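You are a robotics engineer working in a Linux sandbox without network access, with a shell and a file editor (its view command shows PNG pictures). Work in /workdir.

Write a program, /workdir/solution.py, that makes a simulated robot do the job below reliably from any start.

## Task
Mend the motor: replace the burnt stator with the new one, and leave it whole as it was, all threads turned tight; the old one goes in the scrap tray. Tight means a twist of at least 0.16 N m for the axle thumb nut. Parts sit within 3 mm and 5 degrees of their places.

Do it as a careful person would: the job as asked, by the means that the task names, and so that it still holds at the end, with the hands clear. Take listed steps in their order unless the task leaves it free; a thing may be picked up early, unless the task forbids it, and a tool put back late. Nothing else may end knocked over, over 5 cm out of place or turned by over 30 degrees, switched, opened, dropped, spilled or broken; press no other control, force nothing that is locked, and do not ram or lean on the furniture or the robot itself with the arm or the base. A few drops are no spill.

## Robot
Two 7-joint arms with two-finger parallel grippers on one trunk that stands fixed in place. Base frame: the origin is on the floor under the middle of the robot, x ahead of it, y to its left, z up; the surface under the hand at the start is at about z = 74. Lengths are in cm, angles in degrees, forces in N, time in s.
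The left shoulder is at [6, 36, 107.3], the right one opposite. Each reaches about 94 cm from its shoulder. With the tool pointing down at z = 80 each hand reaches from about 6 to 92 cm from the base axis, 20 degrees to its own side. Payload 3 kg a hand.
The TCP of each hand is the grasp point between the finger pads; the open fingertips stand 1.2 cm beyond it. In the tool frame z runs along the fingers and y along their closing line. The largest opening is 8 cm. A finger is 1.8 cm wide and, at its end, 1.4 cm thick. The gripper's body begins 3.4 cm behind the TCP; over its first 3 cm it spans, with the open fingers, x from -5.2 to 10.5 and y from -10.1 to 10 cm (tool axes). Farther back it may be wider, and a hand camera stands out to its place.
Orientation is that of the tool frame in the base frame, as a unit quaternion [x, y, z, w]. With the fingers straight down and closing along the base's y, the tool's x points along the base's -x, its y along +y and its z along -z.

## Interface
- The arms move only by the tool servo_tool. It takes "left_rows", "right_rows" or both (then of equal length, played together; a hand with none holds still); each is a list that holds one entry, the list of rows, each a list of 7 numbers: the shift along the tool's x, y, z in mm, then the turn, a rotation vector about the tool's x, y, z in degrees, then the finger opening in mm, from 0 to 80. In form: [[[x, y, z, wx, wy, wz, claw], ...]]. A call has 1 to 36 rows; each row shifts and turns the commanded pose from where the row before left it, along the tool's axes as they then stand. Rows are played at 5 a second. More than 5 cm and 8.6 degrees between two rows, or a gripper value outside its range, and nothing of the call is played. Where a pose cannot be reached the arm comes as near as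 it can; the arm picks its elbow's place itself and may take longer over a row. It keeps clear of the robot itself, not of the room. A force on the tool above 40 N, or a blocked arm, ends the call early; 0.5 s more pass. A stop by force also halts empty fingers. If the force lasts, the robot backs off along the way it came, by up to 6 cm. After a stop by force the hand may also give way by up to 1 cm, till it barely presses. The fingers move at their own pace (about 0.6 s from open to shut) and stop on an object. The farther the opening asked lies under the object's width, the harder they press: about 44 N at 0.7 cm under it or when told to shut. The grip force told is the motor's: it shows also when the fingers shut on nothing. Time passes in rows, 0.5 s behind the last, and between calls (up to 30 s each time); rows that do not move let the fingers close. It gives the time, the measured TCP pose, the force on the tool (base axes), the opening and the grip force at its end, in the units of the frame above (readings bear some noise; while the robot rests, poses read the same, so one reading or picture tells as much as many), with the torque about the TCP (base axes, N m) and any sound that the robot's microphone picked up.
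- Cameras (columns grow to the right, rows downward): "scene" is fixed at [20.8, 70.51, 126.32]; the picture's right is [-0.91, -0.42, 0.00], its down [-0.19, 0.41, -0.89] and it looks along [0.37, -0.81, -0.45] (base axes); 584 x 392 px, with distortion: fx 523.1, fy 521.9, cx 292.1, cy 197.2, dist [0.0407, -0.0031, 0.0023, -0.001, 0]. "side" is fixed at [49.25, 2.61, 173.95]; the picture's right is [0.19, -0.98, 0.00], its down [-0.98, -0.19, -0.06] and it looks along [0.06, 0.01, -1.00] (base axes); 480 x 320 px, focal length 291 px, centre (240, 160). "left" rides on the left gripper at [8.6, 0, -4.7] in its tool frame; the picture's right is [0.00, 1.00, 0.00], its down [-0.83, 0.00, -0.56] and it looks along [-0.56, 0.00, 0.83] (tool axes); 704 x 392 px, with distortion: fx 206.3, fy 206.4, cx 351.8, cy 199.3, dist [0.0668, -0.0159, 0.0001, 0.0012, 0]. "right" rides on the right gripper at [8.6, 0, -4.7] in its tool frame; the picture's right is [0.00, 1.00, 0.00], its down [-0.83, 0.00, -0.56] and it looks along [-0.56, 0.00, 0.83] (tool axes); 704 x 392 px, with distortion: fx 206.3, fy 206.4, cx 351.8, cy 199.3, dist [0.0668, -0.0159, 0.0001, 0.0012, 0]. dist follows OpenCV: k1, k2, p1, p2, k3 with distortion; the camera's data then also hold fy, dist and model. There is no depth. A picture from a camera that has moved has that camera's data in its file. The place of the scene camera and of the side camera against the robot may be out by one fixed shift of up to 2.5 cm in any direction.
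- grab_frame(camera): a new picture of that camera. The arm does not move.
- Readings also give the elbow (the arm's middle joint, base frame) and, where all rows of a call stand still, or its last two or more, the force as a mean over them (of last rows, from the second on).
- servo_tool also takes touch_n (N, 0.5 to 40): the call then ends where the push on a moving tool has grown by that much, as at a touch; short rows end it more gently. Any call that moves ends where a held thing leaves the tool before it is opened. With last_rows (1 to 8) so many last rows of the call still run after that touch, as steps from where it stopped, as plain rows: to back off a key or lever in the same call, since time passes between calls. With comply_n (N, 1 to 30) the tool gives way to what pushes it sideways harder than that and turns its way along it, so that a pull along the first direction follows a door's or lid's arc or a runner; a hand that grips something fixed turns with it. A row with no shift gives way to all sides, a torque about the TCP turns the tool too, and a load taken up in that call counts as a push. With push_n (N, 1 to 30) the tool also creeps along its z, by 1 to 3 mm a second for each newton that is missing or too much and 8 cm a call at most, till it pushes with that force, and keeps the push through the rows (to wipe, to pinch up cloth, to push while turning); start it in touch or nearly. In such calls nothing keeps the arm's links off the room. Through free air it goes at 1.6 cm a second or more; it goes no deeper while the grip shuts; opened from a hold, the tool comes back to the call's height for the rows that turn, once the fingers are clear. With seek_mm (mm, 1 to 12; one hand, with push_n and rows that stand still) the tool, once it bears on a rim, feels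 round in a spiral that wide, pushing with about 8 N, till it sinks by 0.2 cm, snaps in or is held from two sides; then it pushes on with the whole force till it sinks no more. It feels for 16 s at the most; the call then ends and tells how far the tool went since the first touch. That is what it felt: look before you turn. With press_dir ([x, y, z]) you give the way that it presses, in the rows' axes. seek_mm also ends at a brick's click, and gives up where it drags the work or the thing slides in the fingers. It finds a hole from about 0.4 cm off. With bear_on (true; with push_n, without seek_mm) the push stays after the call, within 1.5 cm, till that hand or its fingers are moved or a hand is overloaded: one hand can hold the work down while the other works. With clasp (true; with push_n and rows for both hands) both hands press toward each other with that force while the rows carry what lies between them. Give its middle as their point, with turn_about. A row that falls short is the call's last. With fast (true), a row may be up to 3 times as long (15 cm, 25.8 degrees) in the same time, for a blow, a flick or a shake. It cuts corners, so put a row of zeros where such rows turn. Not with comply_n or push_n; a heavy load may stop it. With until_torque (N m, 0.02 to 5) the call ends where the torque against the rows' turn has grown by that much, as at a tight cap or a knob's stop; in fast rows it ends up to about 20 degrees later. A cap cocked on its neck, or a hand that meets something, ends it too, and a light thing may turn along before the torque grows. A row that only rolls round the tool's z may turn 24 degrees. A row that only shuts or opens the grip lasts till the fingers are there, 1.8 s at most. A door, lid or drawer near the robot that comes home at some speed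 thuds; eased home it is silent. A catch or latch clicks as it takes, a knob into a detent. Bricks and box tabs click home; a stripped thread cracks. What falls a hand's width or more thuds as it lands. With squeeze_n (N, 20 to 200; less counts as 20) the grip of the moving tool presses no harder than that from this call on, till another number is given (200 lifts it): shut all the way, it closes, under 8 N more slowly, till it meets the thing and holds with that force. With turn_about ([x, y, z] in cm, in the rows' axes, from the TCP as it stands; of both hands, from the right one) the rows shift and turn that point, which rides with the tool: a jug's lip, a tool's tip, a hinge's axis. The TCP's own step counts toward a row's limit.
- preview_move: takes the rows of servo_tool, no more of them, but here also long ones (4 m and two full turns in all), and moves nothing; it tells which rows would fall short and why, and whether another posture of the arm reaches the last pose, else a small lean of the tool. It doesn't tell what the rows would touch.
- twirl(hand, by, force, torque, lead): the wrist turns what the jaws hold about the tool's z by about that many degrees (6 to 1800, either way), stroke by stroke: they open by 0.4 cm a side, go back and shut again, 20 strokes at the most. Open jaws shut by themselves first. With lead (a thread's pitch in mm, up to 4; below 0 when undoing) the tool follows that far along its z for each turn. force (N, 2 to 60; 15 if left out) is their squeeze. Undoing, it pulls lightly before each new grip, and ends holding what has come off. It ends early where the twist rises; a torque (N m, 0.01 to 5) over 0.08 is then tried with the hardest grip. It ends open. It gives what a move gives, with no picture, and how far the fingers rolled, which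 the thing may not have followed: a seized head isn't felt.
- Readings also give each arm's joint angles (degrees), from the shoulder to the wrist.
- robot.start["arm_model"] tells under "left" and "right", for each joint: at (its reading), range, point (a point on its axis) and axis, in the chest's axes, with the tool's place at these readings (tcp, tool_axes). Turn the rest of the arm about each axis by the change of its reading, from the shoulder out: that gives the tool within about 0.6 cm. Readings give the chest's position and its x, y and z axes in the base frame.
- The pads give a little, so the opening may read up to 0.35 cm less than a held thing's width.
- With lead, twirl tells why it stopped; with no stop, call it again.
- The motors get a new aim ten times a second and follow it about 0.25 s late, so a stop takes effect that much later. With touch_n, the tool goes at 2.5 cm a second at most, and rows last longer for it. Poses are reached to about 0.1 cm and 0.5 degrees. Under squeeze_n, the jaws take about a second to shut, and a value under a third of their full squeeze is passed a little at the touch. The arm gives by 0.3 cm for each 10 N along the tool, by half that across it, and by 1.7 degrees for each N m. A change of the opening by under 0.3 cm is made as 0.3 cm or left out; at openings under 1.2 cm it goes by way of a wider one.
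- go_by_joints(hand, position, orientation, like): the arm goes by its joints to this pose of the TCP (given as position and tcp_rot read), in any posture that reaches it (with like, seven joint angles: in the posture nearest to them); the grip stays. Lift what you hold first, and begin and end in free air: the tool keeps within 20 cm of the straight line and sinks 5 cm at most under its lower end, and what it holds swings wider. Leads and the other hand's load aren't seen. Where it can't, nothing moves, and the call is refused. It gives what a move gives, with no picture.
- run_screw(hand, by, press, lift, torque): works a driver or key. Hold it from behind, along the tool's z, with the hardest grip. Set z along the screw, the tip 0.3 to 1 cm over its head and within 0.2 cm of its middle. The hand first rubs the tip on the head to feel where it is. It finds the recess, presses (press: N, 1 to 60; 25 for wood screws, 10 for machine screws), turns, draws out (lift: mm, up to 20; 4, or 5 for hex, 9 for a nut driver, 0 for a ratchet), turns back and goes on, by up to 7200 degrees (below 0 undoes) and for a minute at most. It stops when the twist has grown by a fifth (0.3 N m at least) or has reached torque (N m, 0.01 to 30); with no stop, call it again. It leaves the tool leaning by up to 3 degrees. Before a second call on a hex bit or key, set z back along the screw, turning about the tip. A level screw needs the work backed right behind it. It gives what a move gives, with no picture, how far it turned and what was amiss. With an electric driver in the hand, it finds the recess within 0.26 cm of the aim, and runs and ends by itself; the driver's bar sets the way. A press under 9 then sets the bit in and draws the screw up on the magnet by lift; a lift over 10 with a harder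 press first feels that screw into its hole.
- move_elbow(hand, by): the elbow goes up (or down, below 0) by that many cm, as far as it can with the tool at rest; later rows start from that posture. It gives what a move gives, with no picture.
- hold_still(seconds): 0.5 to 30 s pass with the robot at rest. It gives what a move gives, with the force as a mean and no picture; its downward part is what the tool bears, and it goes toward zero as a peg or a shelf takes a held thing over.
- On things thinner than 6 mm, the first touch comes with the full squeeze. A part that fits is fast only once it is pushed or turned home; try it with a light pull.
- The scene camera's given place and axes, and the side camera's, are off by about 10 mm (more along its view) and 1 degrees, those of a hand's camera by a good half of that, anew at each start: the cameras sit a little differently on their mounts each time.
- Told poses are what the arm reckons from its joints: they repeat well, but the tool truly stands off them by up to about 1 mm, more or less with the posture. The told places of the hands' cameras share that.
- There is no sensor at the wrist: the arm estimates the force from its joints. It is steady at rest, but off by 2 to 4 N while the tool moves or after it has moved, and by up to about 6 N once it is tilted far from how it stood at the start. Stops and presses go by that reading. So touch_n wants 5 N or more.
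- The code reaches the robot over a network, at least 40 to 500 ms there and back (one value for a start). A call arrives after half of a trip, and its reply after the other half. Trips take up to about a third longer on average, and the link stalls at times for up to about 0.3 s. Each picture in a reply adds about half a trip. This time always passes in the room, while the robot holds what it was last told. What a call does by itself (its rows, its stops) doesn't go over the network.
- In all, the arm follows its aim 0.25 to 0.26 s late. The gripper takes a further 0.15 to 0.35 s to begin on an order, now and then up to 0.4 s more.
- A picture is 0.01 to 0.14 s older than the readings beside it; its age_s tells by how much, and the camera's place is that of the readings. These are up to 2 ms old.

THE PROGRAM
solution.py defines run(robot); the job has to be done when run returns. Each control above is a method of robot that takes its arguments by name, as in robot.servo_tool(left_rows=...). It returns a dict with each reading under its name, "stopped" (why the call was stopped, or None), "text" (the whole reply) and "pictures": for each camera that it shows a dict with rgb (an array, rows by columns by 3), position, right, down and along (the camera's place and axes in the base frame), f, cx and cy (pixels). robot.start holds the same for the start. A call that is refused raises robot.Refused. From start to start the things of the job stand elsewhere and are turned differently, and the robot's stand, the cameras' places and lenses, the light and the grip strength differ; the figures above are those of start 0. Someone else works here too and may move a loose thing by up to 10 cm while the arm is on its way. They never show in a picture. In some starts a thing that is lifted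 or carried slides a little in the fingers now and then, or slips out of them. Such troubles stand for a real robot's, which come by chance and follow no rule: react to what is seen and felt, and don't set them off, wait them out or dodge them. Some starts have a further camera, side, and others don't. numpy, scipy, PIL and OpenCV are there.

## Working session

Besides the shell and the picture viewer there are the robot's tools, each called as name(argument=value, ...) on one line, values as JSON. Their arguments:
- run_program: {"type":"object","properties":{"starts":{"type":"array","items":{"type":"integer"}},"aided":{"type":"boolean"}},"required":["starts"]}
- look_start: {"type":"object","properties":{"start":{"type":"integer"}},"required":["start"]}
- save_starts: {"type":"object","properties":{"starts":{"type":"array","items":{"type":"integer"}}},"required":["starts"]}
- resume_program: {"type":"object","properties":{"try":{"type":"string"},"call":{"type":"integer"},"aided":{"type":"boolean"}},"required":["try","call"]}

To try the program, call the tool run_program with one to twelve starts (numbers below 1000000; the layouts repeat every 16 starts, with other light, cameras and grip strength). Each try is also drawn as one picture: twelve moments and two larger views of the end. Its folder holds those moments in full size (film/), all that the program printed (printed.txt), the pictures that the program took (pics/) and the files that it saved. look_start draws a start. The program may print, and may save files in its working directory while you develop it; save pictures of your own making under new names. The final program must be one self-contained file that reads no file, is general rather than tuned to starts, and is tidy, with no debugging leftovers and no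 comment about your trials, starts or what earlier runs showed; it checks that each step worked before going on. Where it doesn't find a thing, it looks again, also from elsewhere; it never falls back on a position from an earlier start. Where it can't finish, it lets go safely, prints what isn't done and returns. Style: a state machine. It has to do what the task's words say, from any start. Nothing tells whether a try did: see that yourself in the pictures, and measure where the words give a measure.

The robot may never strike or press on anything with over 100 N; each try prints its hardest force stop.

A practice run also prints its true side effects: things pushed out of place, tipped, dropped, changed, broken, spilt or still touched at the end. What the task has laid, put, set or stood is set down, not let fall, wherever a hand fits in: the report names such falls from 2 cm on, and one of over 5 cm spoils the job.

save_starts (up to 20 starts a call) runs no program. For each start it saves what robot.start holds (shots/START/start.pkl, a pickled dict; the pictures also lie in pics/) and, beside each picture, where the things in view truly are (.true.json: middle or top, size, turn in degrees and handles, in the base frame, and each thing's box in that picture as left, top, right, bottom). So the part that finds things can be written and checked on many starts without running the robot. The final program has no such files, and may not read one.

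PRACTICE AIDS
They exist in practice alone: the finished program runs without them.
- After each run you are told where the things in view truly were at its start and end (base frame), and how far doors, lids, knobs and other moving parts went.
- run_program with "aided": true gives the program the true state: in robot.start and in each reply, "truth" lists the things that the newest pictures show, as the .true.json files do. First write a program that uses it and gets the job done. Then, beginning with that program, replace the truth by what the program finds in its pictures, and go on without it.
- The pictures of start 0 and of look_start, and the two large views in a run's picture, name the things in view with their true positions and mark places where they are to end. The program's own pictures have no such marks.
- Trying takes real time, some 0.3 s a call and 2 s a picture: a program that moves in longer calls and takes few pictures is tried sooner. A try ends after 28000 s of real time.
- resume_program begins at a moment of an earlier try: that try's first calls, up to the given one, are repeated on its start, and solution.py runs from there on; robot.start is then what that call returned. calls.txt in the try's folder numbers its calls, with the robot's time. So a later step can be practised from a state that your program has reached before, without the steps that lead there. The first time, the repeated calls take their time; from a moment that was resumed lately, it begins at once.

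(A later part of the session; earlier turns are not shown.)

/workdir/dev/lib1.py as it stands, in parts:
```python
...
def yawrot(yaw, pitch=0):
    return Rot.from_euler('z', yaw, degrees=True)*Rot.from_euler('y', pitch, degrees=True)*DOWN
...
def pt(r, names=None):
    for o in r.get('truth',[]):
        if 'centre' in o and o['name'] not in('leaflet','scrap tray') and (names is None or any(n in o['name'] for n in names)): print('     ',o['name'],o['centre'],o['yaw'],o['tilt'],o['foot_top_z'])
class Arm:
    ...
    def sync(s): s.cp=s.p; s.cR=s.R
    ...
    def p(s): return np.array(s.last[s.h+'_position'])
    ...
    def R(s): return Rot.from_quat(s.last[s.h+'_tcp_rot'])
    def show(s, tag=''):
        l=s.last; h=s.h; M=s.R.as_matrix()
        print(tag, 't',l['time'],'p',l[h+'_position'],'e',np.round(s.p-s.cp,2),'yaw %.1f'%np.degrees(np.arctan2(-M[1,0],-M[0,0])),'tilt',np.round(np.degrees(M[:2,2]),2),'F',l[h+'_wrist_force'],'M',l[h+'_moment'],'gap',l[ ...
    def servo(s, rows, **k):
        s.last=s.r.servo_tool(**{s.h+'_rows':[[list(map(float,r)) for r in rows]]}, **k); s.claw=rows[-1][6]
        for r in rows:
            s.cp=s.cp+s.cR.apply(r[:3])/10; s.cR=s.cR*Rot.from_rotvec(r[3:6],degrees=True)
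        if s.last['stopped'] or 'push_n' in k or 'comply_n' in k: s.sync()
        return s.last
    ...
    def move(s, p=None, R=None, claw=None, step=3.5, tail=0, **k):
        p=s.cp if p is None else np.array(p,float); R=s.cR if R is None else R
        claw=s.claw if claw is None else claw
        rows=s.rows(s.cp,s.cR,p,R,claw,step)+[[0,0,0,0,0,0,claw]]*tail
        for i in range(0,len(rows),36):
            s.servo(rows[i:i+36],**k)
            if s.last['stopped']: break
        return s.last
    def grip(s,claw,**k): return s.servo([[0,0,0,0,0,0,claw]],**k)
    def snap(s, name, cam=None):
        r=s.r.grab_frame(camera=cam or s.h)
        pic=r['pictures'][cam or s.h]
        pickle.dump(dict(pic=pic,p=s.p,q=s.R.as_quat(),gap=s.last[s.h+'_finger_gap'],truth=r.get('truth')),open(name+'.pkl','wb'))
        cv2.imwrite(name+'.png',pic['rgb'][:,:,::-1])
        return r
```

```bash
cd /workdir; tail -3 runs/006_start0/calls.txt; cat > dev/e6.py <<'EOF'
def run(robot):
    a=Arm(robot,'right',10)
    x,y=65.5,-1.0
    a.grip(36); a.move([x,y,83.45],yawrot(110))
    for i in range(4):
        a.servo([[0,0,0,0,0,0,20]]+[[0,0,0.1 if k<6 else 0,0,0,22.5,20] for k in range(8)]); a.show('turn%d'%i)
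        pt(a.snap('t'),['nut'])
        a.servo([[0,0,0,0,0,0,36]]+[[0,0,0,0,0,-22.5,36]]*8)
    for tq in (0.2,0.2,0.3,0.45):
        a.move([x,y,83.2],yawrot(100))
        a.last=robot.twirl(hand='right',by=170,force=20,lead=1.25,torque=tq); a.claw=a.last['right_finger_gap']*10; a.sync(); a.show('twirl %s'%tq); print(a.last['text'].split('\n')[-4:]); pt(a.snap('t'),['nut'])
    a.move([x,y,83.2],yawrot(60)); a.grip(10); a.last=robot.hold_still(seconds=1); a.show('still')
    for i in range(22):
        a.servo([[0,0,0,0,0,5,10]]+[[0,0,0,0,0,0,10]]*2); a.show('do')
        if i%3==2: pt(a.snap('t'),['nut'])
    pt(a.snap('t'),['nut'])
EOF
cat dev/lib1.py dev/e6.py > solution.py
```

```text
113 248.6 s servo_tool
114 250.1 s servo_tool
115 250.6 s grab_frame
```

resume_program(try="006_start0", call=114, aided=true)

```text
start 0: the program ran to its end; ended at 398 s after 59 calls; force stops 0; side effects: lm nut is still touched; picture: runs/007_start0/film.png
truly, at the start (base frame, cm): new stator middle [47.9, -11.1, 74.7], turned 106.0 degrees; brass collar middle [65.5, -1.0, 81.5], turned -90.0 degrees; motor bell middle [65.5, -1.0, 79.9], turned -90.0 degrees; axle thumb nut middle [65.5, -1.0, 82.6], turned -90.0 degrees; burnt stator middle [65.5, -1.0, 79.5], turned -90.0 degrees; scrap tray top [67.0, 23.0, 74.4], turned -90.0 degrees; scrap tray middle [67.0, 23.0, 75.5], turned -90.0 degrees
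truly, at the end (base frame, cm): new stator middle [47.9, -11.1, 74.7], turned 106.0 degrees; brass collar middle [65.5, -1.0, 81.5], turned -90.0 degrees; motor bell middle [65.5, -1.0, 79.9], turned -90.0 degrees; axle thumb nut middle [65.5, -1.0, 82.6], turned 87.0 degrees; burnt stator middle [65.5, -1.0, 79.5], turned -90.0 degrees; scrap tray top [67.0, 23.0, 74.4], turned -90.0 degrees; scrap tray middle [67.0, 23.0, 75.5], turned -90.0 degrees; leaflet middle [91.5, 8.4, 87.3], turned -74.0 degrees
02] F [1.2, 0.6, 1.5] M [-0.2, 0.22, 0.17] gap 2.52 43.6 J7 13.5  
do t 373.1 p [65.49, -1.01, 83.2] e [-0.   -0.01 -0.  ] yaw 16.6 tilt [0.11 0.02] F [0.6, -1.3, 2.8] M [0.01, 0.36, 0.53] gap 2.56 44.2 J7 17.3  
      axle thumb nut [65.5, -1.0, 82.6] 87.0 0 [81.9, 83.2]
do t 375.4 p [65.5, -1.01, 83.2] e [ 0.01 -0.01 -0.  ] yaw 11.1 tilt [0.23 0.02] F [1.0, 0.4, 0.9] M [-0.05, 0.09, 0.44] gap 2.64 43.8 J7 22.2  
do t 377.0 p [65.49, -1.01, 83.19] e [-0.   -0.01 -0.01] yaw 6.3 tilt [0.34 0.02] F [1.4, 1.3, 1.2] M [-0.22, 0.22, 0.37] gap 2.68 43.8 J7 26.5  
do t 378.5 p [65.49, -1.01, 83.19] e [-0.   -0.01 -0.01] yaw 0.9 tilt [0.23 0.12] F [1.1, 0.6, 0.1] M [0.12, 0.17, 0.34] gap 2.7 44.4 J7 31.3  
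      axle thumb nut [65.5, -1.0, 82.6] 87.0 0 [81.9, 83.2]
do t 380.8 p [65.48, -1.0, 83.19] e [-0.01  0.   -0.01] yaw -4.2 tilt [0.35 0.1 ] F [1.4, 0.9, 1.5] M [-0.11, 0.14, 0.25] gap 2.72 43.7 J7 35.9  
do t 382.4 p [65.49, -1.0, 83.19] e [-0.    0.   -0.01] yaw -9.6 tilt [0.35 0.09] F [0.9, 0.6, 0.9] M [-0.17, 0.15, 0.0] gap 2.68 44.1 J7 40.9  
do t 384.0 p [65.49, -1.0, 83.19] e [-0.    0.   -0.01] yaw -14.7 tilt [ 0.34 -0.04] F [1.3, -0.8, 0.3] M [0.09, 0.26, -0.03] gap 2.64 43.8 J7 45.5  
      axle thumb nut [65.5, -1.0, 82.6] 87.0 0 [81.9, 83.2]
do t 386.3 p [65.49, -1.0, 83.19] e [-0.    0.   -0.01] yaw -19.7 tilt [ 0.34 -0.06] F [0.6, 1.5, 0.4] M [-0.16, 0.1, -0.16] gap 2.58 44.4 J7 50.0  
do t 387.9 p [65.49, -1.0, 83.19] e [-0.    0.   -0.01] yaw -24.2 tilt [ 0.34 -0.07] F [0.7, -0.5, 1.3] M [-0.09, 0.38, 0.01] gap 2.52 44.0 J7 54.0  
do t 389.5 p [65.47, -0.98, 83.19] e [-0.02  0.02 -0.01] yaw -28.2 tilt [ 0.31 -0.19] F [1.7, 0.5, 0.1] M [-0.08, 0.06, 0.67] gap 2.56 44.0 J7 57.6  
      axle thumb nut [65.5, -1.0, 82.6] 87.0 0 [81.9, 83.2]
do t 391.8 p [65.49, -0.99, 83.19] e [-0.    0.01 -0.01] yaw -33.6 tilt [ 0.44 -0.13] F [0.7, -0.5, 1.7] M [0.17, 0.03, 0.28] gap 2.64 44.5 J7 62.4  
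do t 393.4 p [65.47, -0.97, 83.19] e [-0.02  0.03 -0.01] yaw -39.0 tilt [ 0.36 -0.01] F [1.9, -0.6, -0.1] M [-0.06, 0.15, 0.38] gap 2.68 44.1 J7 67.3  
do t 395.0 p [65.47, -0.94, 83.19] e [-0.02  0.06 -0.01] yaw -44.2 tilt [ 0.11 -0.04] F [0.3, 3.4, 2.1] M [-0.16, 0.21, 0.32] gap 2.7 43.6 J7 71.8  
      axle thumb nut [65.5, -1.0, 82.6] 87.0 0 [81.9, 83.2]
do t 397.2 p [65.52, -0.99, 83.19] e [ 0.03  0.01 -0.01] yaw -49.2 tilt [ 0.31 -0.14] F [3.7, -1.3, 1.2] M [-0.12, 0.36, 0.11] gap 2.72 44.5 J7 76.4  
      axle thumb nut [65.5, -1.0, 82.6] 87.0 0 [81.9, 83.2]
```

```bash
cd /workdir; cat $(ls -d runs/* | tail -1)/printed.txt | cut -c1-330
```

```text
turn0 t 258.4 p [65.53, -1.03, 83.32] e [ 0.03 -0.03 -0.07] yaw -70.0 tilt [-0.09  0.07] F [1.8, -1.9, 0.9] M [-0.16, -0.06, 0.09] gap 2.54 34.3 J7 95.6  
      axle thumb nut [65.5, -1.0, 82.8] -136.0 0 [82.1, 83.4]
turn1 t 266.1 p [65.5, -1.0, 83.26] e [-0.    0.   -0.07] yaw -69.6 tilt [-0.19  0.13] F [-0.2, 0.8, 1.3] M [-0.04, 0.02, -0.03] gap 2.54 34.7 J7 95.0  
      axle thumb nut [65.5, -1.0, 82.7] 44.0 0 [82.0, 83.4]
turn2 t 273.9 p [65.53, -1.06, 83.23] e [ 0.03 -0.06 -0.04] yaw -69.8 tilt [-0.09  0.07] F [3.1, -2.4, 2.1] M [-0.1, -0.04, 0.01] gap 2.54 34.2 J7 95.0  
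      axle thumb nut [65.5, -1.0, 82.6] -137.0 0 [82.0, 83.3]
turn3 t 281.9 p [65.46, -0.91, 83.22] e [-0.04  0.09  0.01] yaw -69.7 tilt [-0.09  0.07] F [0.6, 0.3, 0.9] M [0.04, -0.11, -0.25] gap 2.54 35.0 J7 94.8  
      axle thumb nut [65.5, -1.0, 82.6] 87.0 0 [81.9, 83.2]
twirl 0.2 t 300.0 p [65.51, -0.9, 83.24] e [0. 0. 0.] yaw 98.0 tilt [ 0.01 -0.16] F [1.8, -0.6, 0.0] M [-0.13, 0.05, -0.18] gap 4.2 0.0 J7 -55.7 the twist at the wrist rose to the torque asked for ['fingers rolled: 1.0', 'strokes: 2']
['chest axes: [[1.0, 0.0, 0.0], [0.0, 1.0, 0.0], [0.0, 0.0, 1.0]]', 'fingers rolled: 1.0', 'strokes: 2', 'stopped: the twist at the wrist rose to the torque asked for']
      axle thumb nut [65.5, -1.0, 82.6] 87.0 0 [81.9, 83.2]
twirl 0.2 t 315.1 p [65.52, -1.05, 83.21] e [0. 0. 0.] yaw 96.8 tilt [-0.08 -0.09] F [0.3, 0.3, 1.3] M [-0.13, 0.13, 0.03] gap 4.22 0.1 J7 -54.8 the twist at the wrist rose to the torque asked for ['fingers rolled: 2.0', 'strokes: 2']
['chest axes: [[1.0, 0.0, 0.0], [0.0, 1.0, 0.0], [0.0, 0.0, 1.0]]', 'fingers rolled: 2.0', 'strokes: 2', 'stopped: the twist at the wrist rose to the torque asked for']
      axle thumb nut [65.5, -1.0, 82.6] 87.0 0 [81.9, 83.2]
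twirl 0.3 t 334.3 p [65.5, -1.03, 83.13] e [0. 0. 0.] yaw 61.1 tilt [0. 0.] F [1.0, -0.4, 1.3] M [-0.05, 0.09, -0.04] gap 4.2 0.1 J7 -22.7 the twist at the wrist rose to the torque asked for ['fingers rolled: 70.0', 'strokes: 2']
['chest axes: [[1.0, 0.0, 0.0], [0.0, 1.0, 0.0], [0.0, 0.0, 1.0]]', 'fingers rolled: 70.0', 'strokes: 2', 'stopped: the twist at the wrist rose to the torque asked for']
      axle thumb nut [65.5, -1.0, 82.6] 87.0 0 [81.9, 83.2]
twirl 0.45 t 348.4 p [65.55, -0.99, 83.27] e [0. 0. 0.] yaw -70.3 tilt [-0.25  0.04] F [1.2, 2.0, -0.2] M [-0.07, -0.06, -0.14] gap 4.16 0.0 J7 95.0  ['fingers rolled: 170.0', 'strokes: 2']
['chest position: [-0.01, 0.0, 107.29]', 'chest axes: [[1.0, 0.0, 0.0], [0.0, 1.0, 0.0], [0.0, 0.0, 1.0]]', 'fingers rolled: 170.0', 'strokes: 2']
      axle thumb nut [65.5, -1.0, 82.6] 87.0 0 [81.9, 83.2]
still t 357.4 p [65.52, -1.0, 83.2] e [ 0.03  0.   -0.  ] yaw 60.6 tilt [ 0.27 -0.24] F [1.5, 0.4, 1.9] M [-0.17, 0.09, 0.19] gap 2.56 44.1 J7 -22.0  
do t 358.9 p [65.51, -1.02, 83.2] e [ 0.02 -0.02 -0.  ] yaw 56.5 tilt [0.05 0.16] F [-0.3, 0.1, 1.0] M [0.0, -0.1, 0.47] gap 2.62 44.2 J7 -18.7  
do t 360.5 p [65.51, -1.0, 83.2] e [ 0.02  0.   -0.  ] yaw 51.1 tilt [0.1  0.05] F [1.3, -0.4, 1.0] M [0.07, 0.05, 0.47] gap 2.68 43.9 J7 -13.8  
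do t 362.1 p [65.5, -1.01, 83.2] e [ 0.01 -0.01 -0.  ] yaw 46.1 tilt [0.06 0.15] F [1.2, 0.2, 1.0] M [-0.01, 0.27, 0.15] gap 2.7 44.0 J7 -9.3  
      axle thumb nut [65.5, -1.0, 82.6] 87.0 0 [81.9, 83.2]
do t 364.4 p [65.51, -1.0, 83.19] e [ 0.02  0.   -0.01] yaw 40.9 tilt [-0.04  0.11] F [1.4, -0.7, 0.9] M [0.01, 0.13, -0.01] gap 2.72 44.0 J7 -4.6  
do t 366.0 p [65.5, -1.01, 83.19] e [ 0.01 -0.01 -0.01] yaw 35.6 tilt [0.07 0.14] F [0.9, -1.0, 1.2] M [0.21, 0.12, 0.13] gap 2.68 43.6 J7 0.0  
do t 367.6 p [65.5, -1.01, 83.19] e [ 0.01 -0.01 -0.01] yaw 30.3 tilt [0.11 0.03] F [1.1, -0.1, 0.8] M [-0.04, 0.27, 0.05] gap 2.64 44.3 J7 4.9  
      axle thumb nut [65.5, -1.0, 82.6] 87.0 0 [81.9, 83.2]
do t 369.9 p [65.49, -1.02, 83.2] e [-0.   -0.02 -0.  ] yaw 25.0 tilt [0.11 0.02] F [1.1, 0.9, 0.1] M [-0.16, 0.16, -0.05] gap 2.58 44.7 J7 9.7  
do t 371.5 p [65.49, -1.01, 83.2] e [-0.   -0.01 -0.  ] yaw 20.8 tilt [0.11 0.02] F [1.2, 0.6, 1.5] M [-0.2, 0.22, 0.17] gap 2.52 43.6 J7 13.5  
do t 373.1 p [65.49, -1.01, 83.2] e [-0.   -0.01 -0.  ] yaw 16.6 tilt [0.11 0.02] F [0.6, -1.3, 2.8] M [0.01, 0.36, 0.53] gap 2.56 44.2 J7 17.3  
      axle thumb nut [65.5, -1.0, 82.6] 87.0 0 [81.9, 83.2]
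do t 375.4 p [65.5, -1.01, 83.2] e [ 0.01 -0.01 -0.  ] yaw 11.1 tilt [0.23 0.02] F [1.0, 0.4, 0.9] M [-0.05, 0.09, 0.44] gap 2.64 43.8 J7 22.2  
do t 377.0 p [65.49, -1.01, 83.19] e [-0.   -0.01 -0.01] yaw 6.3 tilt [0.34 0.02] F [1.4, 1.3, 1.2] M [-0.22, 0.22, 0.37] gap 2.68 43.8 J7 26.5  
do t 378.5 p [65.49, -1.01, 83.19] e [-0.   -0.01 -0.01] yaw 0.9 tilt [0.23 0.12] F [1.1, 0.6, 0.1] M [0.12, 0.17, 0.34] gap 2.7 44.4 J7 31.3  
      axle thumb nut [65.5, -1.0, 82.6] 87.0 0 [81.9, 83.2]
do t 380.8 p [65.48, -1.0, 83.19] e [-0.01  0.   -0.01] yaw -4.2 tilt [0.35 0.1 ] F [1.4, 0.9, 1.5] M [-0.11, 0.14, 0.25] gap 2.72 43.7 J7 35.9  
do t 382.4 p [65.49, -1.0, 83.19] e [-0.    0.   -0.01] yaw -9.6 tilt [0.35 0.09] F [0.9, 0.6, 0.9] M [-0.17, 0.15, 0.0] gap 2.68 44.1 J7 40.9  
do t 384.0 p [65.49, -1.0, 83.19] e [-0.    0.   -0.01] yaw -14.7 tilt [ 0.34 -0.04] F [1.3, -0.8, 0.3] M [0.09, 0.26, -0.03] gap 2.64 43.8 J7 45.5  
      axle thumb nut [65.5, -1.0, 82.6] 87.0 0 [81.9, 83.2]
do t 386.3 p [65.49, -1.0, 83.19] e [-0.    0.   -0.01] yaw -19.7 tilt [ 0.34 -0.06] F [0.6, 1.5, 0.4] M [-0.16, 0.1, -0.16] gap 2.58 44.4 J7 50.0  
do t 387.9 p [65.49, -1.0, 83.19] e [-0.    0.   -0.01] yaw -24.2 tilt [ 0.34 -0.07] F [0.7, -0.5, 1.3] M [-0.09, 0.38, 0.01] gap 2.52 44.0 J7 54.0  
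do t 389.5 p [65.47, -0.98, 83.19] e [-0.02  0.02 -0.01] yaw -28.2 tilt [ 0.31 -0.19] F [1.7, 0.5, 0.1] M [-0.08, 0.06, 0.67] gap 2.56 44.0 J7 57.6  
      axle thumb nut [65.5, -1.0, 82.6] 87.0 0 [81.9, 83.2]
do t 391.8 p [65.49, -0.99, 83.19] e [-0.    0.01 -0.01] yaw -33.6 tilt [ 0.44 -0.13] F [0.7, -0.5, 1.7] M [0.17, 0.03, 0.28] gap 2.64 44.5 J7 62.4  
do t 393.4 p [65.47, -0.97, 83.19] e [-0.02  0.03 -0.01] yaw -39.0 tilt [ 0.36 -0.01] F [1.9, -0.6, -0.1] M [-0.06, 0.15, 0.38] gap 2.68 44.1 J7 67.3  
do t 395.0 p [65.47, -0.94, 83.19] e [-0.02  0.06 -0.01] yaw -44.2 tilt [ 0.11 -0.04] F [0.3, 3.4, 2.1] M [-0.16, 0.21, 0.32] gap 2.7 43.6 J7 71.8  
      axle thumb nut [65.5, -1.0, 82.6] 87.0 0 [81.9, 83.2]
do t 397.2 p [65.52, -0.99, 83.19] e [ 0.03  0.01 -0.01] yaw -49.2 tilt [ 0.31 -0.14] F [3.7, -1.3, 1.2] M [-0.12, 0.36, 0.11] gap 2.72 44.5 J7 76.4  
      axle thumb nut [65.5, -1.0, 82.6] 87.0 0 [81.9, 83.2]
```

```bash
cd /workdir; cat > dev/cam0.py <<'EOF'
import numpy as np, cv2, pickle
from scipy.spatial.transform import Rotation as Rot
class Cam:
    def __init__(s,pic,corr=np.zeros(6)):
        s.pic=pic; s.rgb=pic['rgb']; s.R0=np.array([pic['right'],pic['down'],pic['along']],float).T
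        u,_,v=np.linalg.svd(s.R0); s.R0=u@v
        s.p0=np.array(pic['position'],float); s.f=np.array([pic['f'],pic.get('fy',pic['f'])]); s.c=np.array([pic['cx'],pic['cy']])-0.5
        s.d=np.array(pic.get('dist',np.zeros(5)),float); s.set(corr)
    def set(s,corr):
        s.p=s.p0+s.R0@corr[:3]; s.R=s.R0@Rot.from_rotvec(corr[3:]).as_matrix(); return s
    def proj(s,P):
        q=(np.asarray(P,float)-s.p)@s.R; x=q[...,0]/q[...,2]; y=q[...,1]/q[...,2]; r2=x*x+y*y; k1,k2,p1,p2,k3=s.d
        g=1+r2*(k1+r2*(k2+r2*k3))
        return np.stack([x*g+2*p1*x*y+p2*(r2+2*x*x),y*g+p1*(r2+2*y*y)+2*p2*x*y],-1)*s.f+s.c
    def ray(s,uv):
        K=np.array([[s.f[0],0,s.c[0]],[0,s.f[1],s.c[1]],[0,0,1]])
        n=cv2.undistortPointsIter(np.array(uv,float).reshape(-1,1,2),K,s.d,None,None,(3,50,1e-9)).reshape(-1,2)
        return np.c_[n,np.ones(len(n))]@s.R.T
    def onz(s,uv,z):
        r=s.ray(uv); return s.p+r*((z-s.p[2])/r[:,2:3])
    def ortho(s,cx,cy,z,w,h,k):
        ys=cy-(np.arange(int(w*k))-w*k/2)/k; xs=cx-(np.arange(int(h*k))-h*k/2)/k
        P=np.stack(np.broadcast_arrays(xs[:,None],ys[None,:],z),-1); uv=s.proj(P).astype(np.float32)
        return cv2.remap(s.rgb,uv[...,0],uv[...,1],cv2.INTER_CUBIC)
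def load(n): return pickle.load(open(n+'.pkl','rb'))
def grid(im,k,step=1):
    im=im.copy(); h,w=im.shape[:2]
    for i in range(-30,31):
        for j in range(-30,31):
            x=int(w/2+i*k*step); y=int(h/2+j*k*step)
            if 0<=x<w and 0<=y<h: cv2.circle(im,(x,y),2 if (i%5==0 and j%5==0) else 1,(0,255,0),-1)
    return im
EOF
python3 - <<'EOF'
import sys; sys.path.insert(0,'dev')
from cam0 import *
o=[]
for n in ['m1','m4']:
  c=Cam(load('runs/002_start0/'+n)['pic'])
  o.append(np.hstack([grid(c.ortho(65.5,-1,z,22,12,42),42) for z in (74.4,78.4)]))
cv2.imwrite('tmp/a.png',np.vstack(o)[:,:,::-1])
EOF
```

```text
(no output)
```

View /workdir/tmp/a.png

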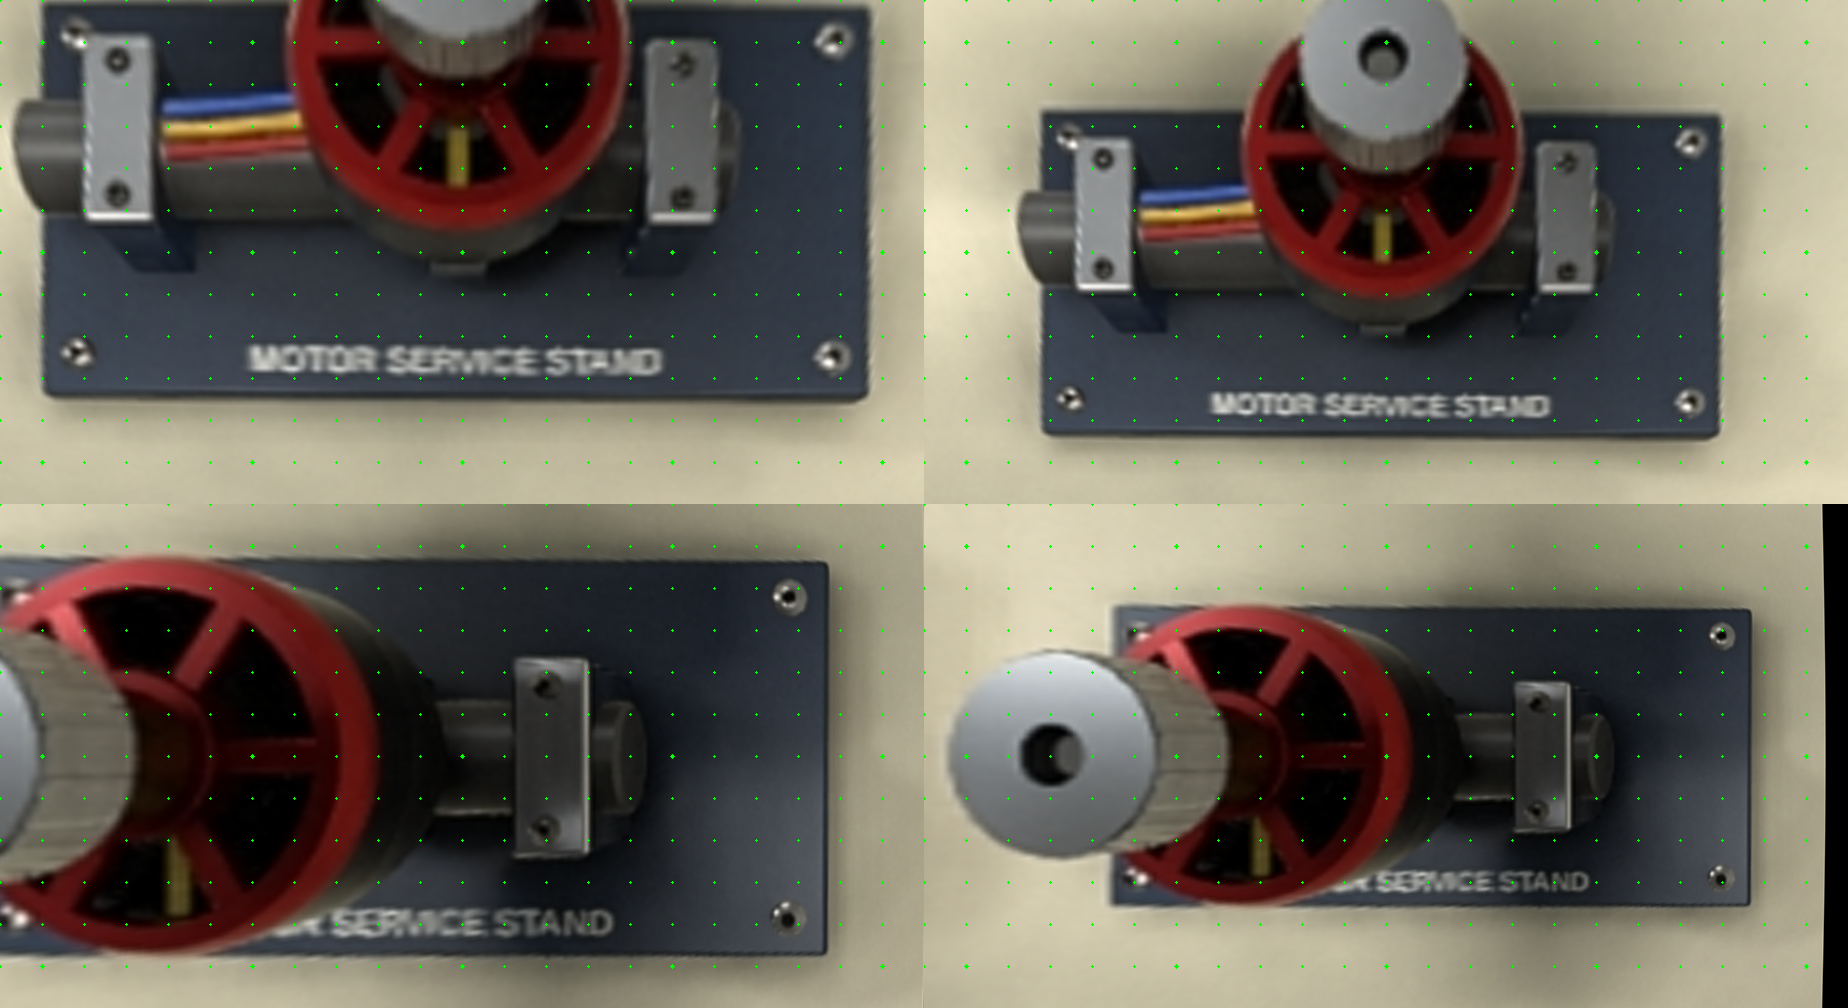

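```bash
cd /workdir; cat > dev/fit0.py <<'EOF'
import sys; sys.path.insert(0,'/workdir/dev')
from cam0 import *
def circle(r,z,n=48,a0=0,a1=2*np.pi):
    a=a0+(a1-a0)*(np.arange(n)+.5)/n
    return np.c_[r*np.cos(a),r*np.sin(a),np.full(n,z)],np.c_[-np.sin(a),np.cos(a),np.zeros(n)]
def arc(r,z,eye,near,n=24,trim=0.15):
    d=np.hypot(*eye[:2]); az=np.arctan2(eye[1],eye[0]); h=np.arccos(min(1,r/d))
    return circle(r,z,n,az-h+trim*h,az+h-trim*h) if near else circle(r,z,n,az+h,az+2*np.pi-h)
def line(a,b,n):
    a=np.array(a,float);b=np.array(b,float); t=(np.arange(n)+.5)[:,None]/n
    return a+(b-a)*t,np.tile((b-a)/np.linalg.norm(b-a),(n,1))
def search(cam,P,T,w,R):
    uv=cam.proj(P); t=cam.proj(P+0.01*T)-uv; t/=np.linalg.norm(t,axis=1,keepdims=True); n=np.c_[-t[:,1],t[:,0]]
    s=np.arange(-R-1,R+1.01,0.25); img=cam.rgb.astype(np.float32); prof=0
    for k in(-1,0,1):
        g=(uv[:,None]+s[None,:,None]*n[:,None]+k*t[:,None]).astype(np.float32)
        prof=prof+cv2.remap(img,g[...,0],g[...,1],cv2.INTER_CUBIC)/3
    d=(prof[:,6:]-prof[:,:-6]); s=s[3:-3]
    r=np.linalg.norm(d,axis=2)/1.73 if w is None else d@np.array(w,np.float32)
    i=np.clip((r*(1-0.3*(s/R)**2)).argmax(1),1,len(s)-2); a=np.arange(len(i)); r0,r1,r2=r[a,i-1],r[a,i],r[a,i+1]
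    off=s[i]+0.25*np.clip(0.5*(r0-r2)/np.minimum(r0-2*r1+r2,-1e-6),-2,2)
    H,W=cam.rgb.shape[:2]
    ok=(r1>6)&(np.abs(off)<R)&(uv[:,0]>3)&(uv[:,0]<W-4)&(uv[:,1]>3)&(uv[:,1]<H-4)
    return uv+off[:,None]*n,n,ok*np.minimum(r1/25,1)
def fit(x,free,views,Rs=(8,5,3,2,2),prior={}):
    # views: list of (cam, model) ; model(x,cam)-> list of (P,T,w) in base frame
    x=dict(x)
    def C(cam,x): return cam.set(np.array([x.get(k,0) for k in('tx','ty','tz','rx','ry','rz')]))
    x0=dict(x)
    for R in Rs:
        M=[[search(C(cam,x),P,T,w,R) for P,T,w in model(x,cam)] for cam,model in views]
        def res(x): 
            return np.concatenate([((C(cam,x).proj(P)-m)*n).sum(1) for (cam,model),Ms in zip(views,M) for (P,T,w),(m,n,ok) in zip(model(x,C(cam,x)),Ms)])
        w0=np.concatenate([ok for Ms in M for m,n,ok in Ms])
        for it in range(4):
            r=res(x); J=np.stack([(res({**x,k:x[k]+1e-4})-r)/1e-4 for k in free],1)
            w=w0/(1+(r/(0.15*R))**2)
            pw=np.array([1/prior.get(k,1.0)**2 for k in free])*0.1
            H=J.T@(J*w[:,None])+np.diag(pw); d=-np.linalg.solve(H,J.T@(w*r)+pw*np.array([x[k]-x0[k] for k in free]))
            for k,v in zip(free,d): x[k]+=v
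    r=res(x); 
    return x,M,dict(med=np.median(np.abs(r[w0>0])),inl=np.mean((np.abs(r)<0.7)&(w0>0)),sd=dict(zip(free,0.3*np.sqrt(np.diag(np.linalg.inv(H))))))
def draw(cam,groups,Ms=None,box=None,k=3):
    pts=np.vstack([cam.proj(P) for P,T,w in groups])
    if box is None:
        lo=np.maximum(pts.min(0)-10,0).astype(int); hi=np.minimum(pts.max(0)+10,cam.rgb.shape[1::-1]).astype(int)
    else: lo,hi=np.array(box[:2]),np.array(box[2:])
    im=cv2.resize(cam.rgb[lo[1]:hi[1],lo[0]:hi[0],::-1],None,fx=k,fy=k,interpolation=cv2.INTER_CUBIC)
    for p in pts: cv2.circle(im,tuple(np.round(((p-lo+.5)*k-.5)*16).astype(int)),16,(0,255,0),-1,cv2.LINE_AA,4)
    return im
def tile(ims,W=1900):
    rows=[[]];w=0
    for im in ims:
        if w+im.shape[1]>W: rows.append([]);w=0
        rows[-1].append(im);w+=im.shape[1]
    out=np.zeros((sum(max(i.shape[0] for i in r) for r in rows),W,3),np.uint8);y=0
    for r in rows:
        x=0
        for i in r: out[y:y+i.shape[0],x:x+i.shape[1]]=i;x+=i.shape[1]
        y+=max(i.shape[0] for i in r)
    return out
EOF
cat > dev/g1.py <<'EOF'
from fit0 import *
LUM=(.4,.5,.1); RED=(-1,.5,.5)
def model(x,cam):
    o=np.array([x['x'],x['y'],x['z']]); R=Rot.from_euler('z',x['yaw']).as_matrix(); e=(cam.p-o)@R
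    a,b,t=x['a'],x['b'],x['t']; G=[]
    ox,oy=x['ox'],x['oy']
    c=[(a+ox,-b+oy),(a+ox,b+oy),(-a+ox,b+oy),(-a+ox,-b+oy)]
    for i in range(4):
        p,q=np.array(c[i]),np.array(c[(i+1)%4]); d=q-p; out=np.dot(e[:2]-p,[d[1],-d[0]])>0
        z=0 if out else t; G.append((*line([*(p+.05*d),z],[*(q-.05*d),z],40 if i%2==0 else 20),LUM))
    for yc in (x['c1'],x['c2']):
        u,v,h=x['cu'],x['cv'],x['ch']; c=[(u,yc-v),(u,yc+v),(-u,yc+v),(-u,yc-v)]
        for i in range(4):
            p,q=np.array(c[i]),np.array(c[(i+1)%4]); d=q-p
            G.append((*line([*(p+.1*d),h],[*(q-.1*d),h],4 if i%2==0 else 10),(-.3,-.4,-.3)))
    G.append((*circle(x['nr'],x['nz'],40),None)); G.append((*circle(x['nh'],x['nz'],16),LUM))
    G.append((*arc(x['br'],x['bz1'],e,True,30),RED))
    G.append((*arc(x['br'],x['bz2'],e,False,40),RED))
    return [(P@R.T+o,T@R.T,w) for P,T,w in G]
x=dict(x=65.5,y=-1,z=74,yaw=0,a=4.5,b=9.5,t=0.4,ox=0,oy=0,c1=6.8,c2=-4.4,cu=1.7,cv=.65,ch=4.0,nr=1.4,nz=9.2,nh=.4,br=2.8,bz1=5.9,bz2=6.4,tx=0,ty=0,tz=0,rx=0,ry=0,rz=0)
V=[(Cam(load('runs/002_start0/'+n)['pic']),model) for n in ['a0','m1','m2','m3','m4','m5','leaf3']]
cams=['tx','ty','tz','rx','ry','rz']
x,M,q=fit(x,['x','y','yaw','a','b']+cams,V,Rs=(12,8,5,3),prior=dict(rx=.02,ry=.02,rz=.02))
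print({k:round(v,3) for k,v in x.items()},q['med'],q['inl'])
x,M,q=fit(x,[k for k in x if k not in('z',)],V,Rs=(5,4,3,2,2,1.5),prior=dict(rx=.02,ry=.02,rz=.02))
print({k:round(float(v),4) for k,v in x.items()},q['med'],q['inl']); print({k:round(float(v),3) for k,v in q['sd'].items()})
pickle.dump(x,open('tmp/x0.pkl','wb'))
cv2.imwrite('tmp/a.png',tile([draw(c,model(x,c),k=2.5) for c,m in V[1:]]))
EOF
python3 dev/g1.py
```

```text
{'x': np.float64(65.588), 'y': np.float64(-1.016), 'z': 74, 'yaw': np.float64(0.012), 'a': np.float64(4.705), 'b': np.float64(9.844), 't': 0.4, 'ox': 0, 'oy': 0, 'c1': 6.8, 'c2': -4.4, 'cu': 1.7, 'cv': 0.65, 'ch': 4.0, 'nr': 1.4, 'nz': 9.2, 'nh': 0.4, 'br': 2.8, 'bz1': 5.9, 'bz2': 6.4, 'tx': np.float64(-0.071), 'ty': np.float64(0.142), 'tz': np.float64(-0.201), 'rx': np.float64(0.04), 'ry': np.float64(0.0), 'rz': np.float64(-0.013)} 0.7972340836663723 0.2913907284768212
{'x': 65.5718, 'y': -0.9994, 'z': 74.0, 'yaw': -0.0035, 'a': 4.4717, 'b': 9.471, 't': 0.676, 'ox': 0.0072, 'oy': 0.0084, 'c1': 6.6316, 'c2': -4.4215, 'cu': 1.7787, 'cv': 0.657, 'ch': 3.7651, 'nr': 1.4641, 'nz': 8.3293, 'nh': 0.5766, 'br': 2.8142, 'bz1': 6.104, 'bz2': 6.4773, 'tx': 0.0237, 'ty': -0.8174, 'tz': 0.0794, 'rx': 0.0078, 'ry': -0.0063, 'rz': -0.0031} 0.20804127214341786 0.6348155156102177
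{'x': 0.002, 'y': 0.002, 'yaw': 0.0, 'a': 0.003, 'b': 0.004, 't': 0.013, 'ox': 0.003, 'oy': 0.003, 'c1': 0.005, 'c2': 0.004, 'cu': 0.005, 'cv': 0.002, 'ch': 0.012, 'nr': 0.003, 'nz': 0.01, 'nh': 0.009, 'br': 0.004, 'bz1': 0.013, 'bz2': 0.014, 'tx': 0.005, 'ty': 0.008, 'tz': 0.007, 'rx': 0.0, 'ry': 0.0, 'rz': 0.0}
```

View /workdir/tmp/a.png

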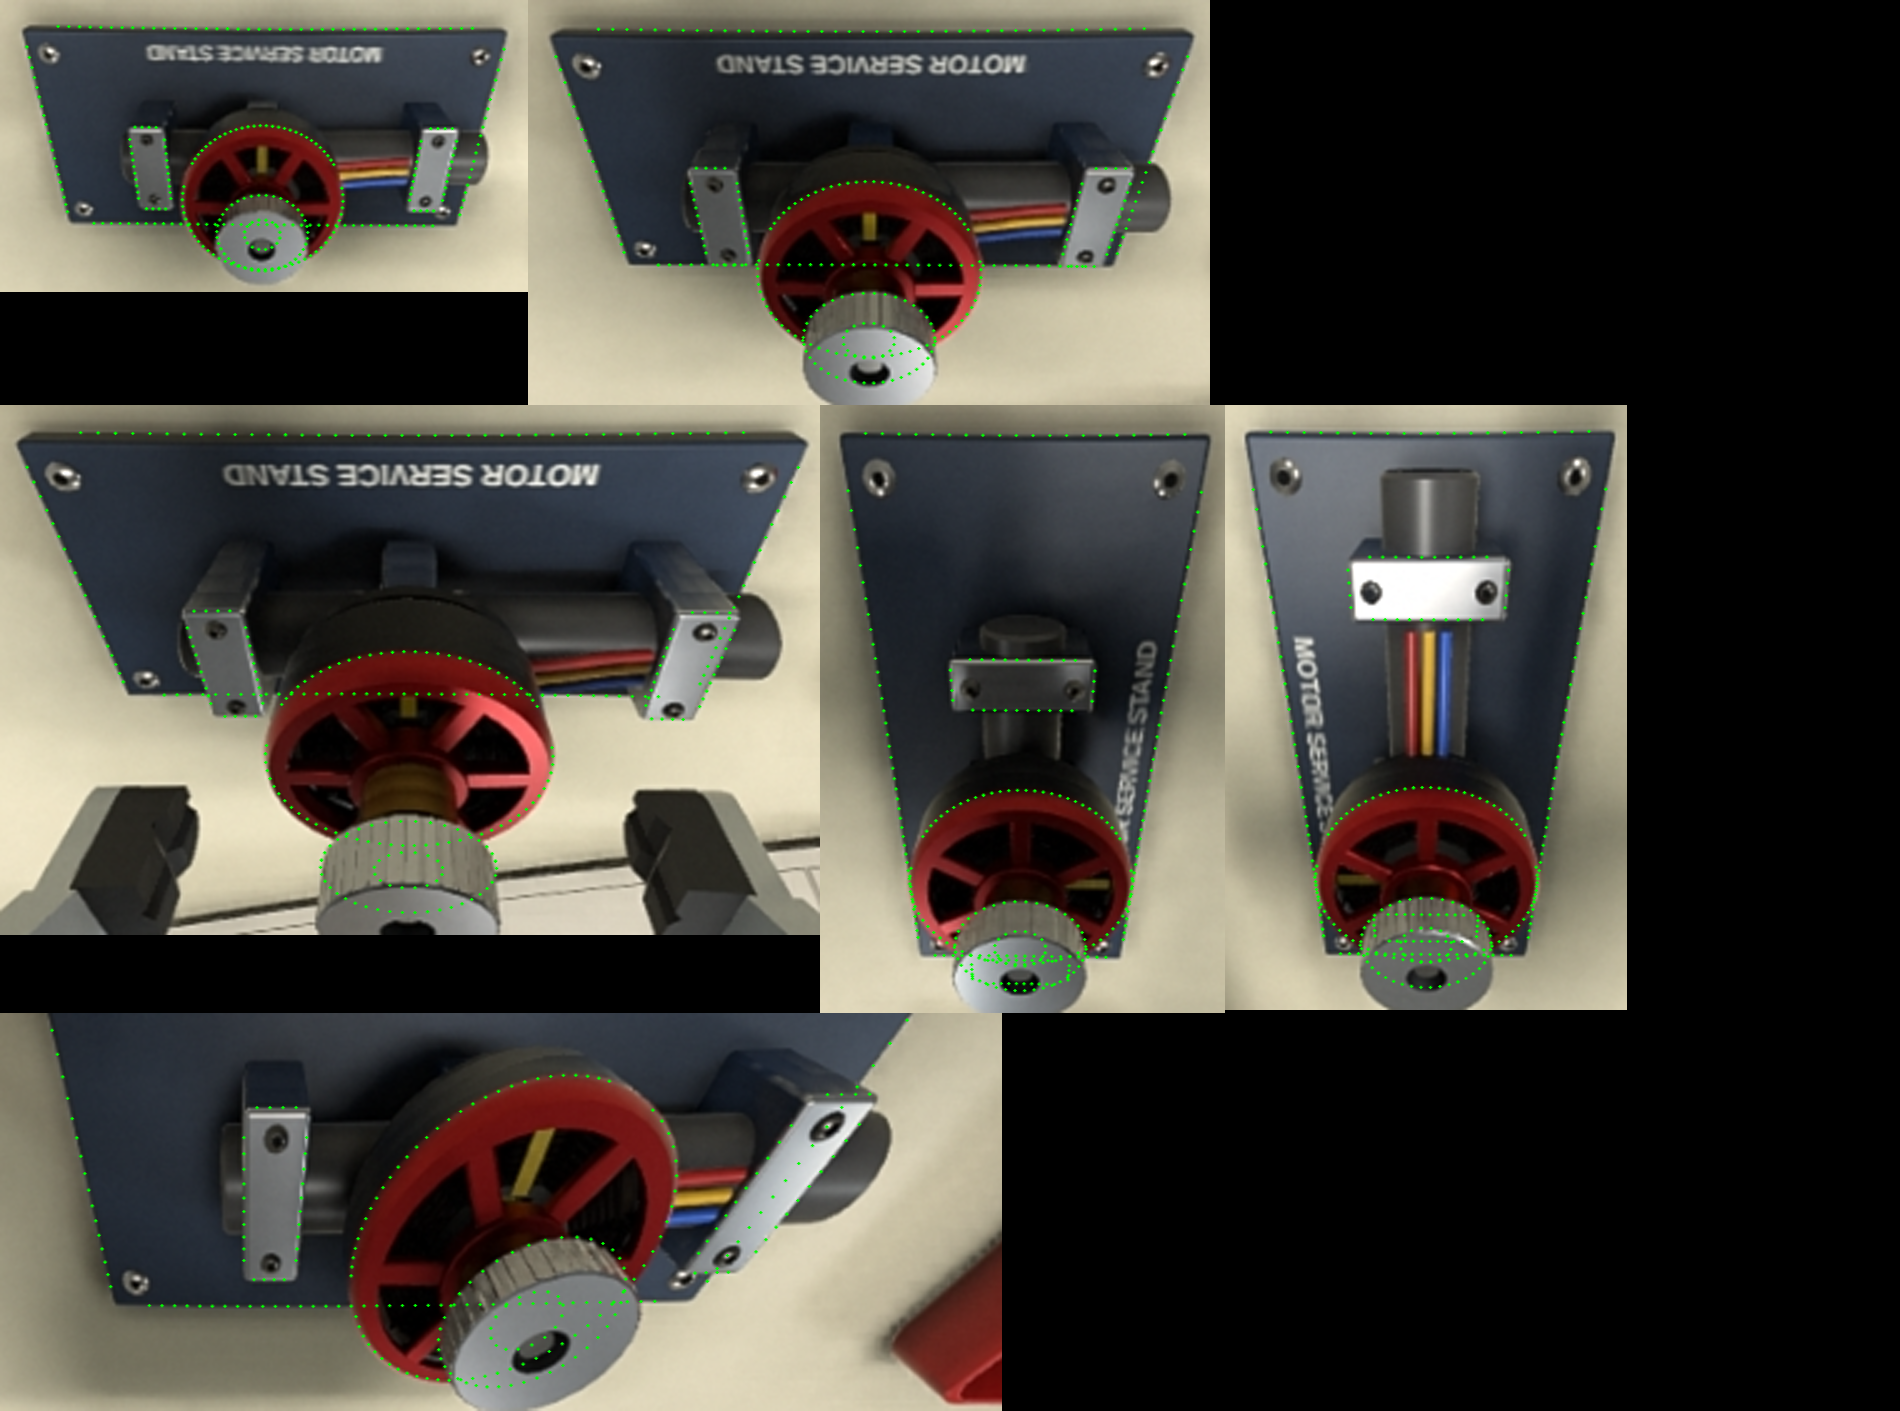

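```bash
cd /workdir; cat > dev/g2.py <<'EOF'
exec(open('dev/g1.py').read().split("x,M,q=fit")[0])
x=pickle.load(open('tmp/x0.pkl','rb')); x.update(nz=9.2,nr=1.4,nh=.4,t=.4,a=4.5,b=9.5,ch=3.8)
m0=model
def model(x,cam):
    o=np.array([x['x'],x['y'],x['z']]); e=cam.p-o; P,T=arc(1.4,x['nz']-x['nt'],e,True,20)
    return m0(x,cam)+[(P+o,T,None)]
x['nt']=1.3
V=[(c,model) for c,m in V]
x,M,q=fit(x,[k for k in x if k not in('z','nz','nr','nh','nt')],V,Rs=(5,4,3),prior=dict(rx=.02,ry=.02,rz=.02))
x,M,q=fit(x,[k for k in x if k not in('z',)],V,Rs=(5,4,3,2,2,1.5),prior=dict(rx=.02,ry=.02,rz=.02))
print({k:round(float(v),4) for k,v in x.items()},q['med'],q['inl'])
pickle.dump(x,open('tmp/x1.pkl','wb'))
for v in V:
    x2,M,q=fit(x,['x','y','z','yaw'],[v],Rs=(3,2,1.5)); print([round(float(x2[k]-x[k]),4) for k in('x','y','z','yaw')],round(q['med'],3),round(q['inl'],2))
cv2.imwrite('tmp/a.png',tile([draw(c,model(x,c),k=3.5) for c,m in V[2:5]]))
EOF
PYTHONPATH=dev python3 dev/g2.py
```

```text
Traceback (most recent call last):
  File "/workdir/dev/g2.py", line 1, in <module>
    exec(open('dev/g1.py').read().split("x,M,q=fit")[0])
    ~~~~^^^^^^^^^^^^^^^^^^^^^^^^^^^^^^^^^^^^^^^^^^^^^^^^
  File "<string>", line 1, in <module>
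  File "/workdir/dev/fit0.py", line 2, in <module>
    from cam0 import *
  File "/workdir/dev/cam0.py", line 1, in <module>
    import numpy as np, cv2, pickle
ModuleNotFoundError: No module named 'cv2'
```

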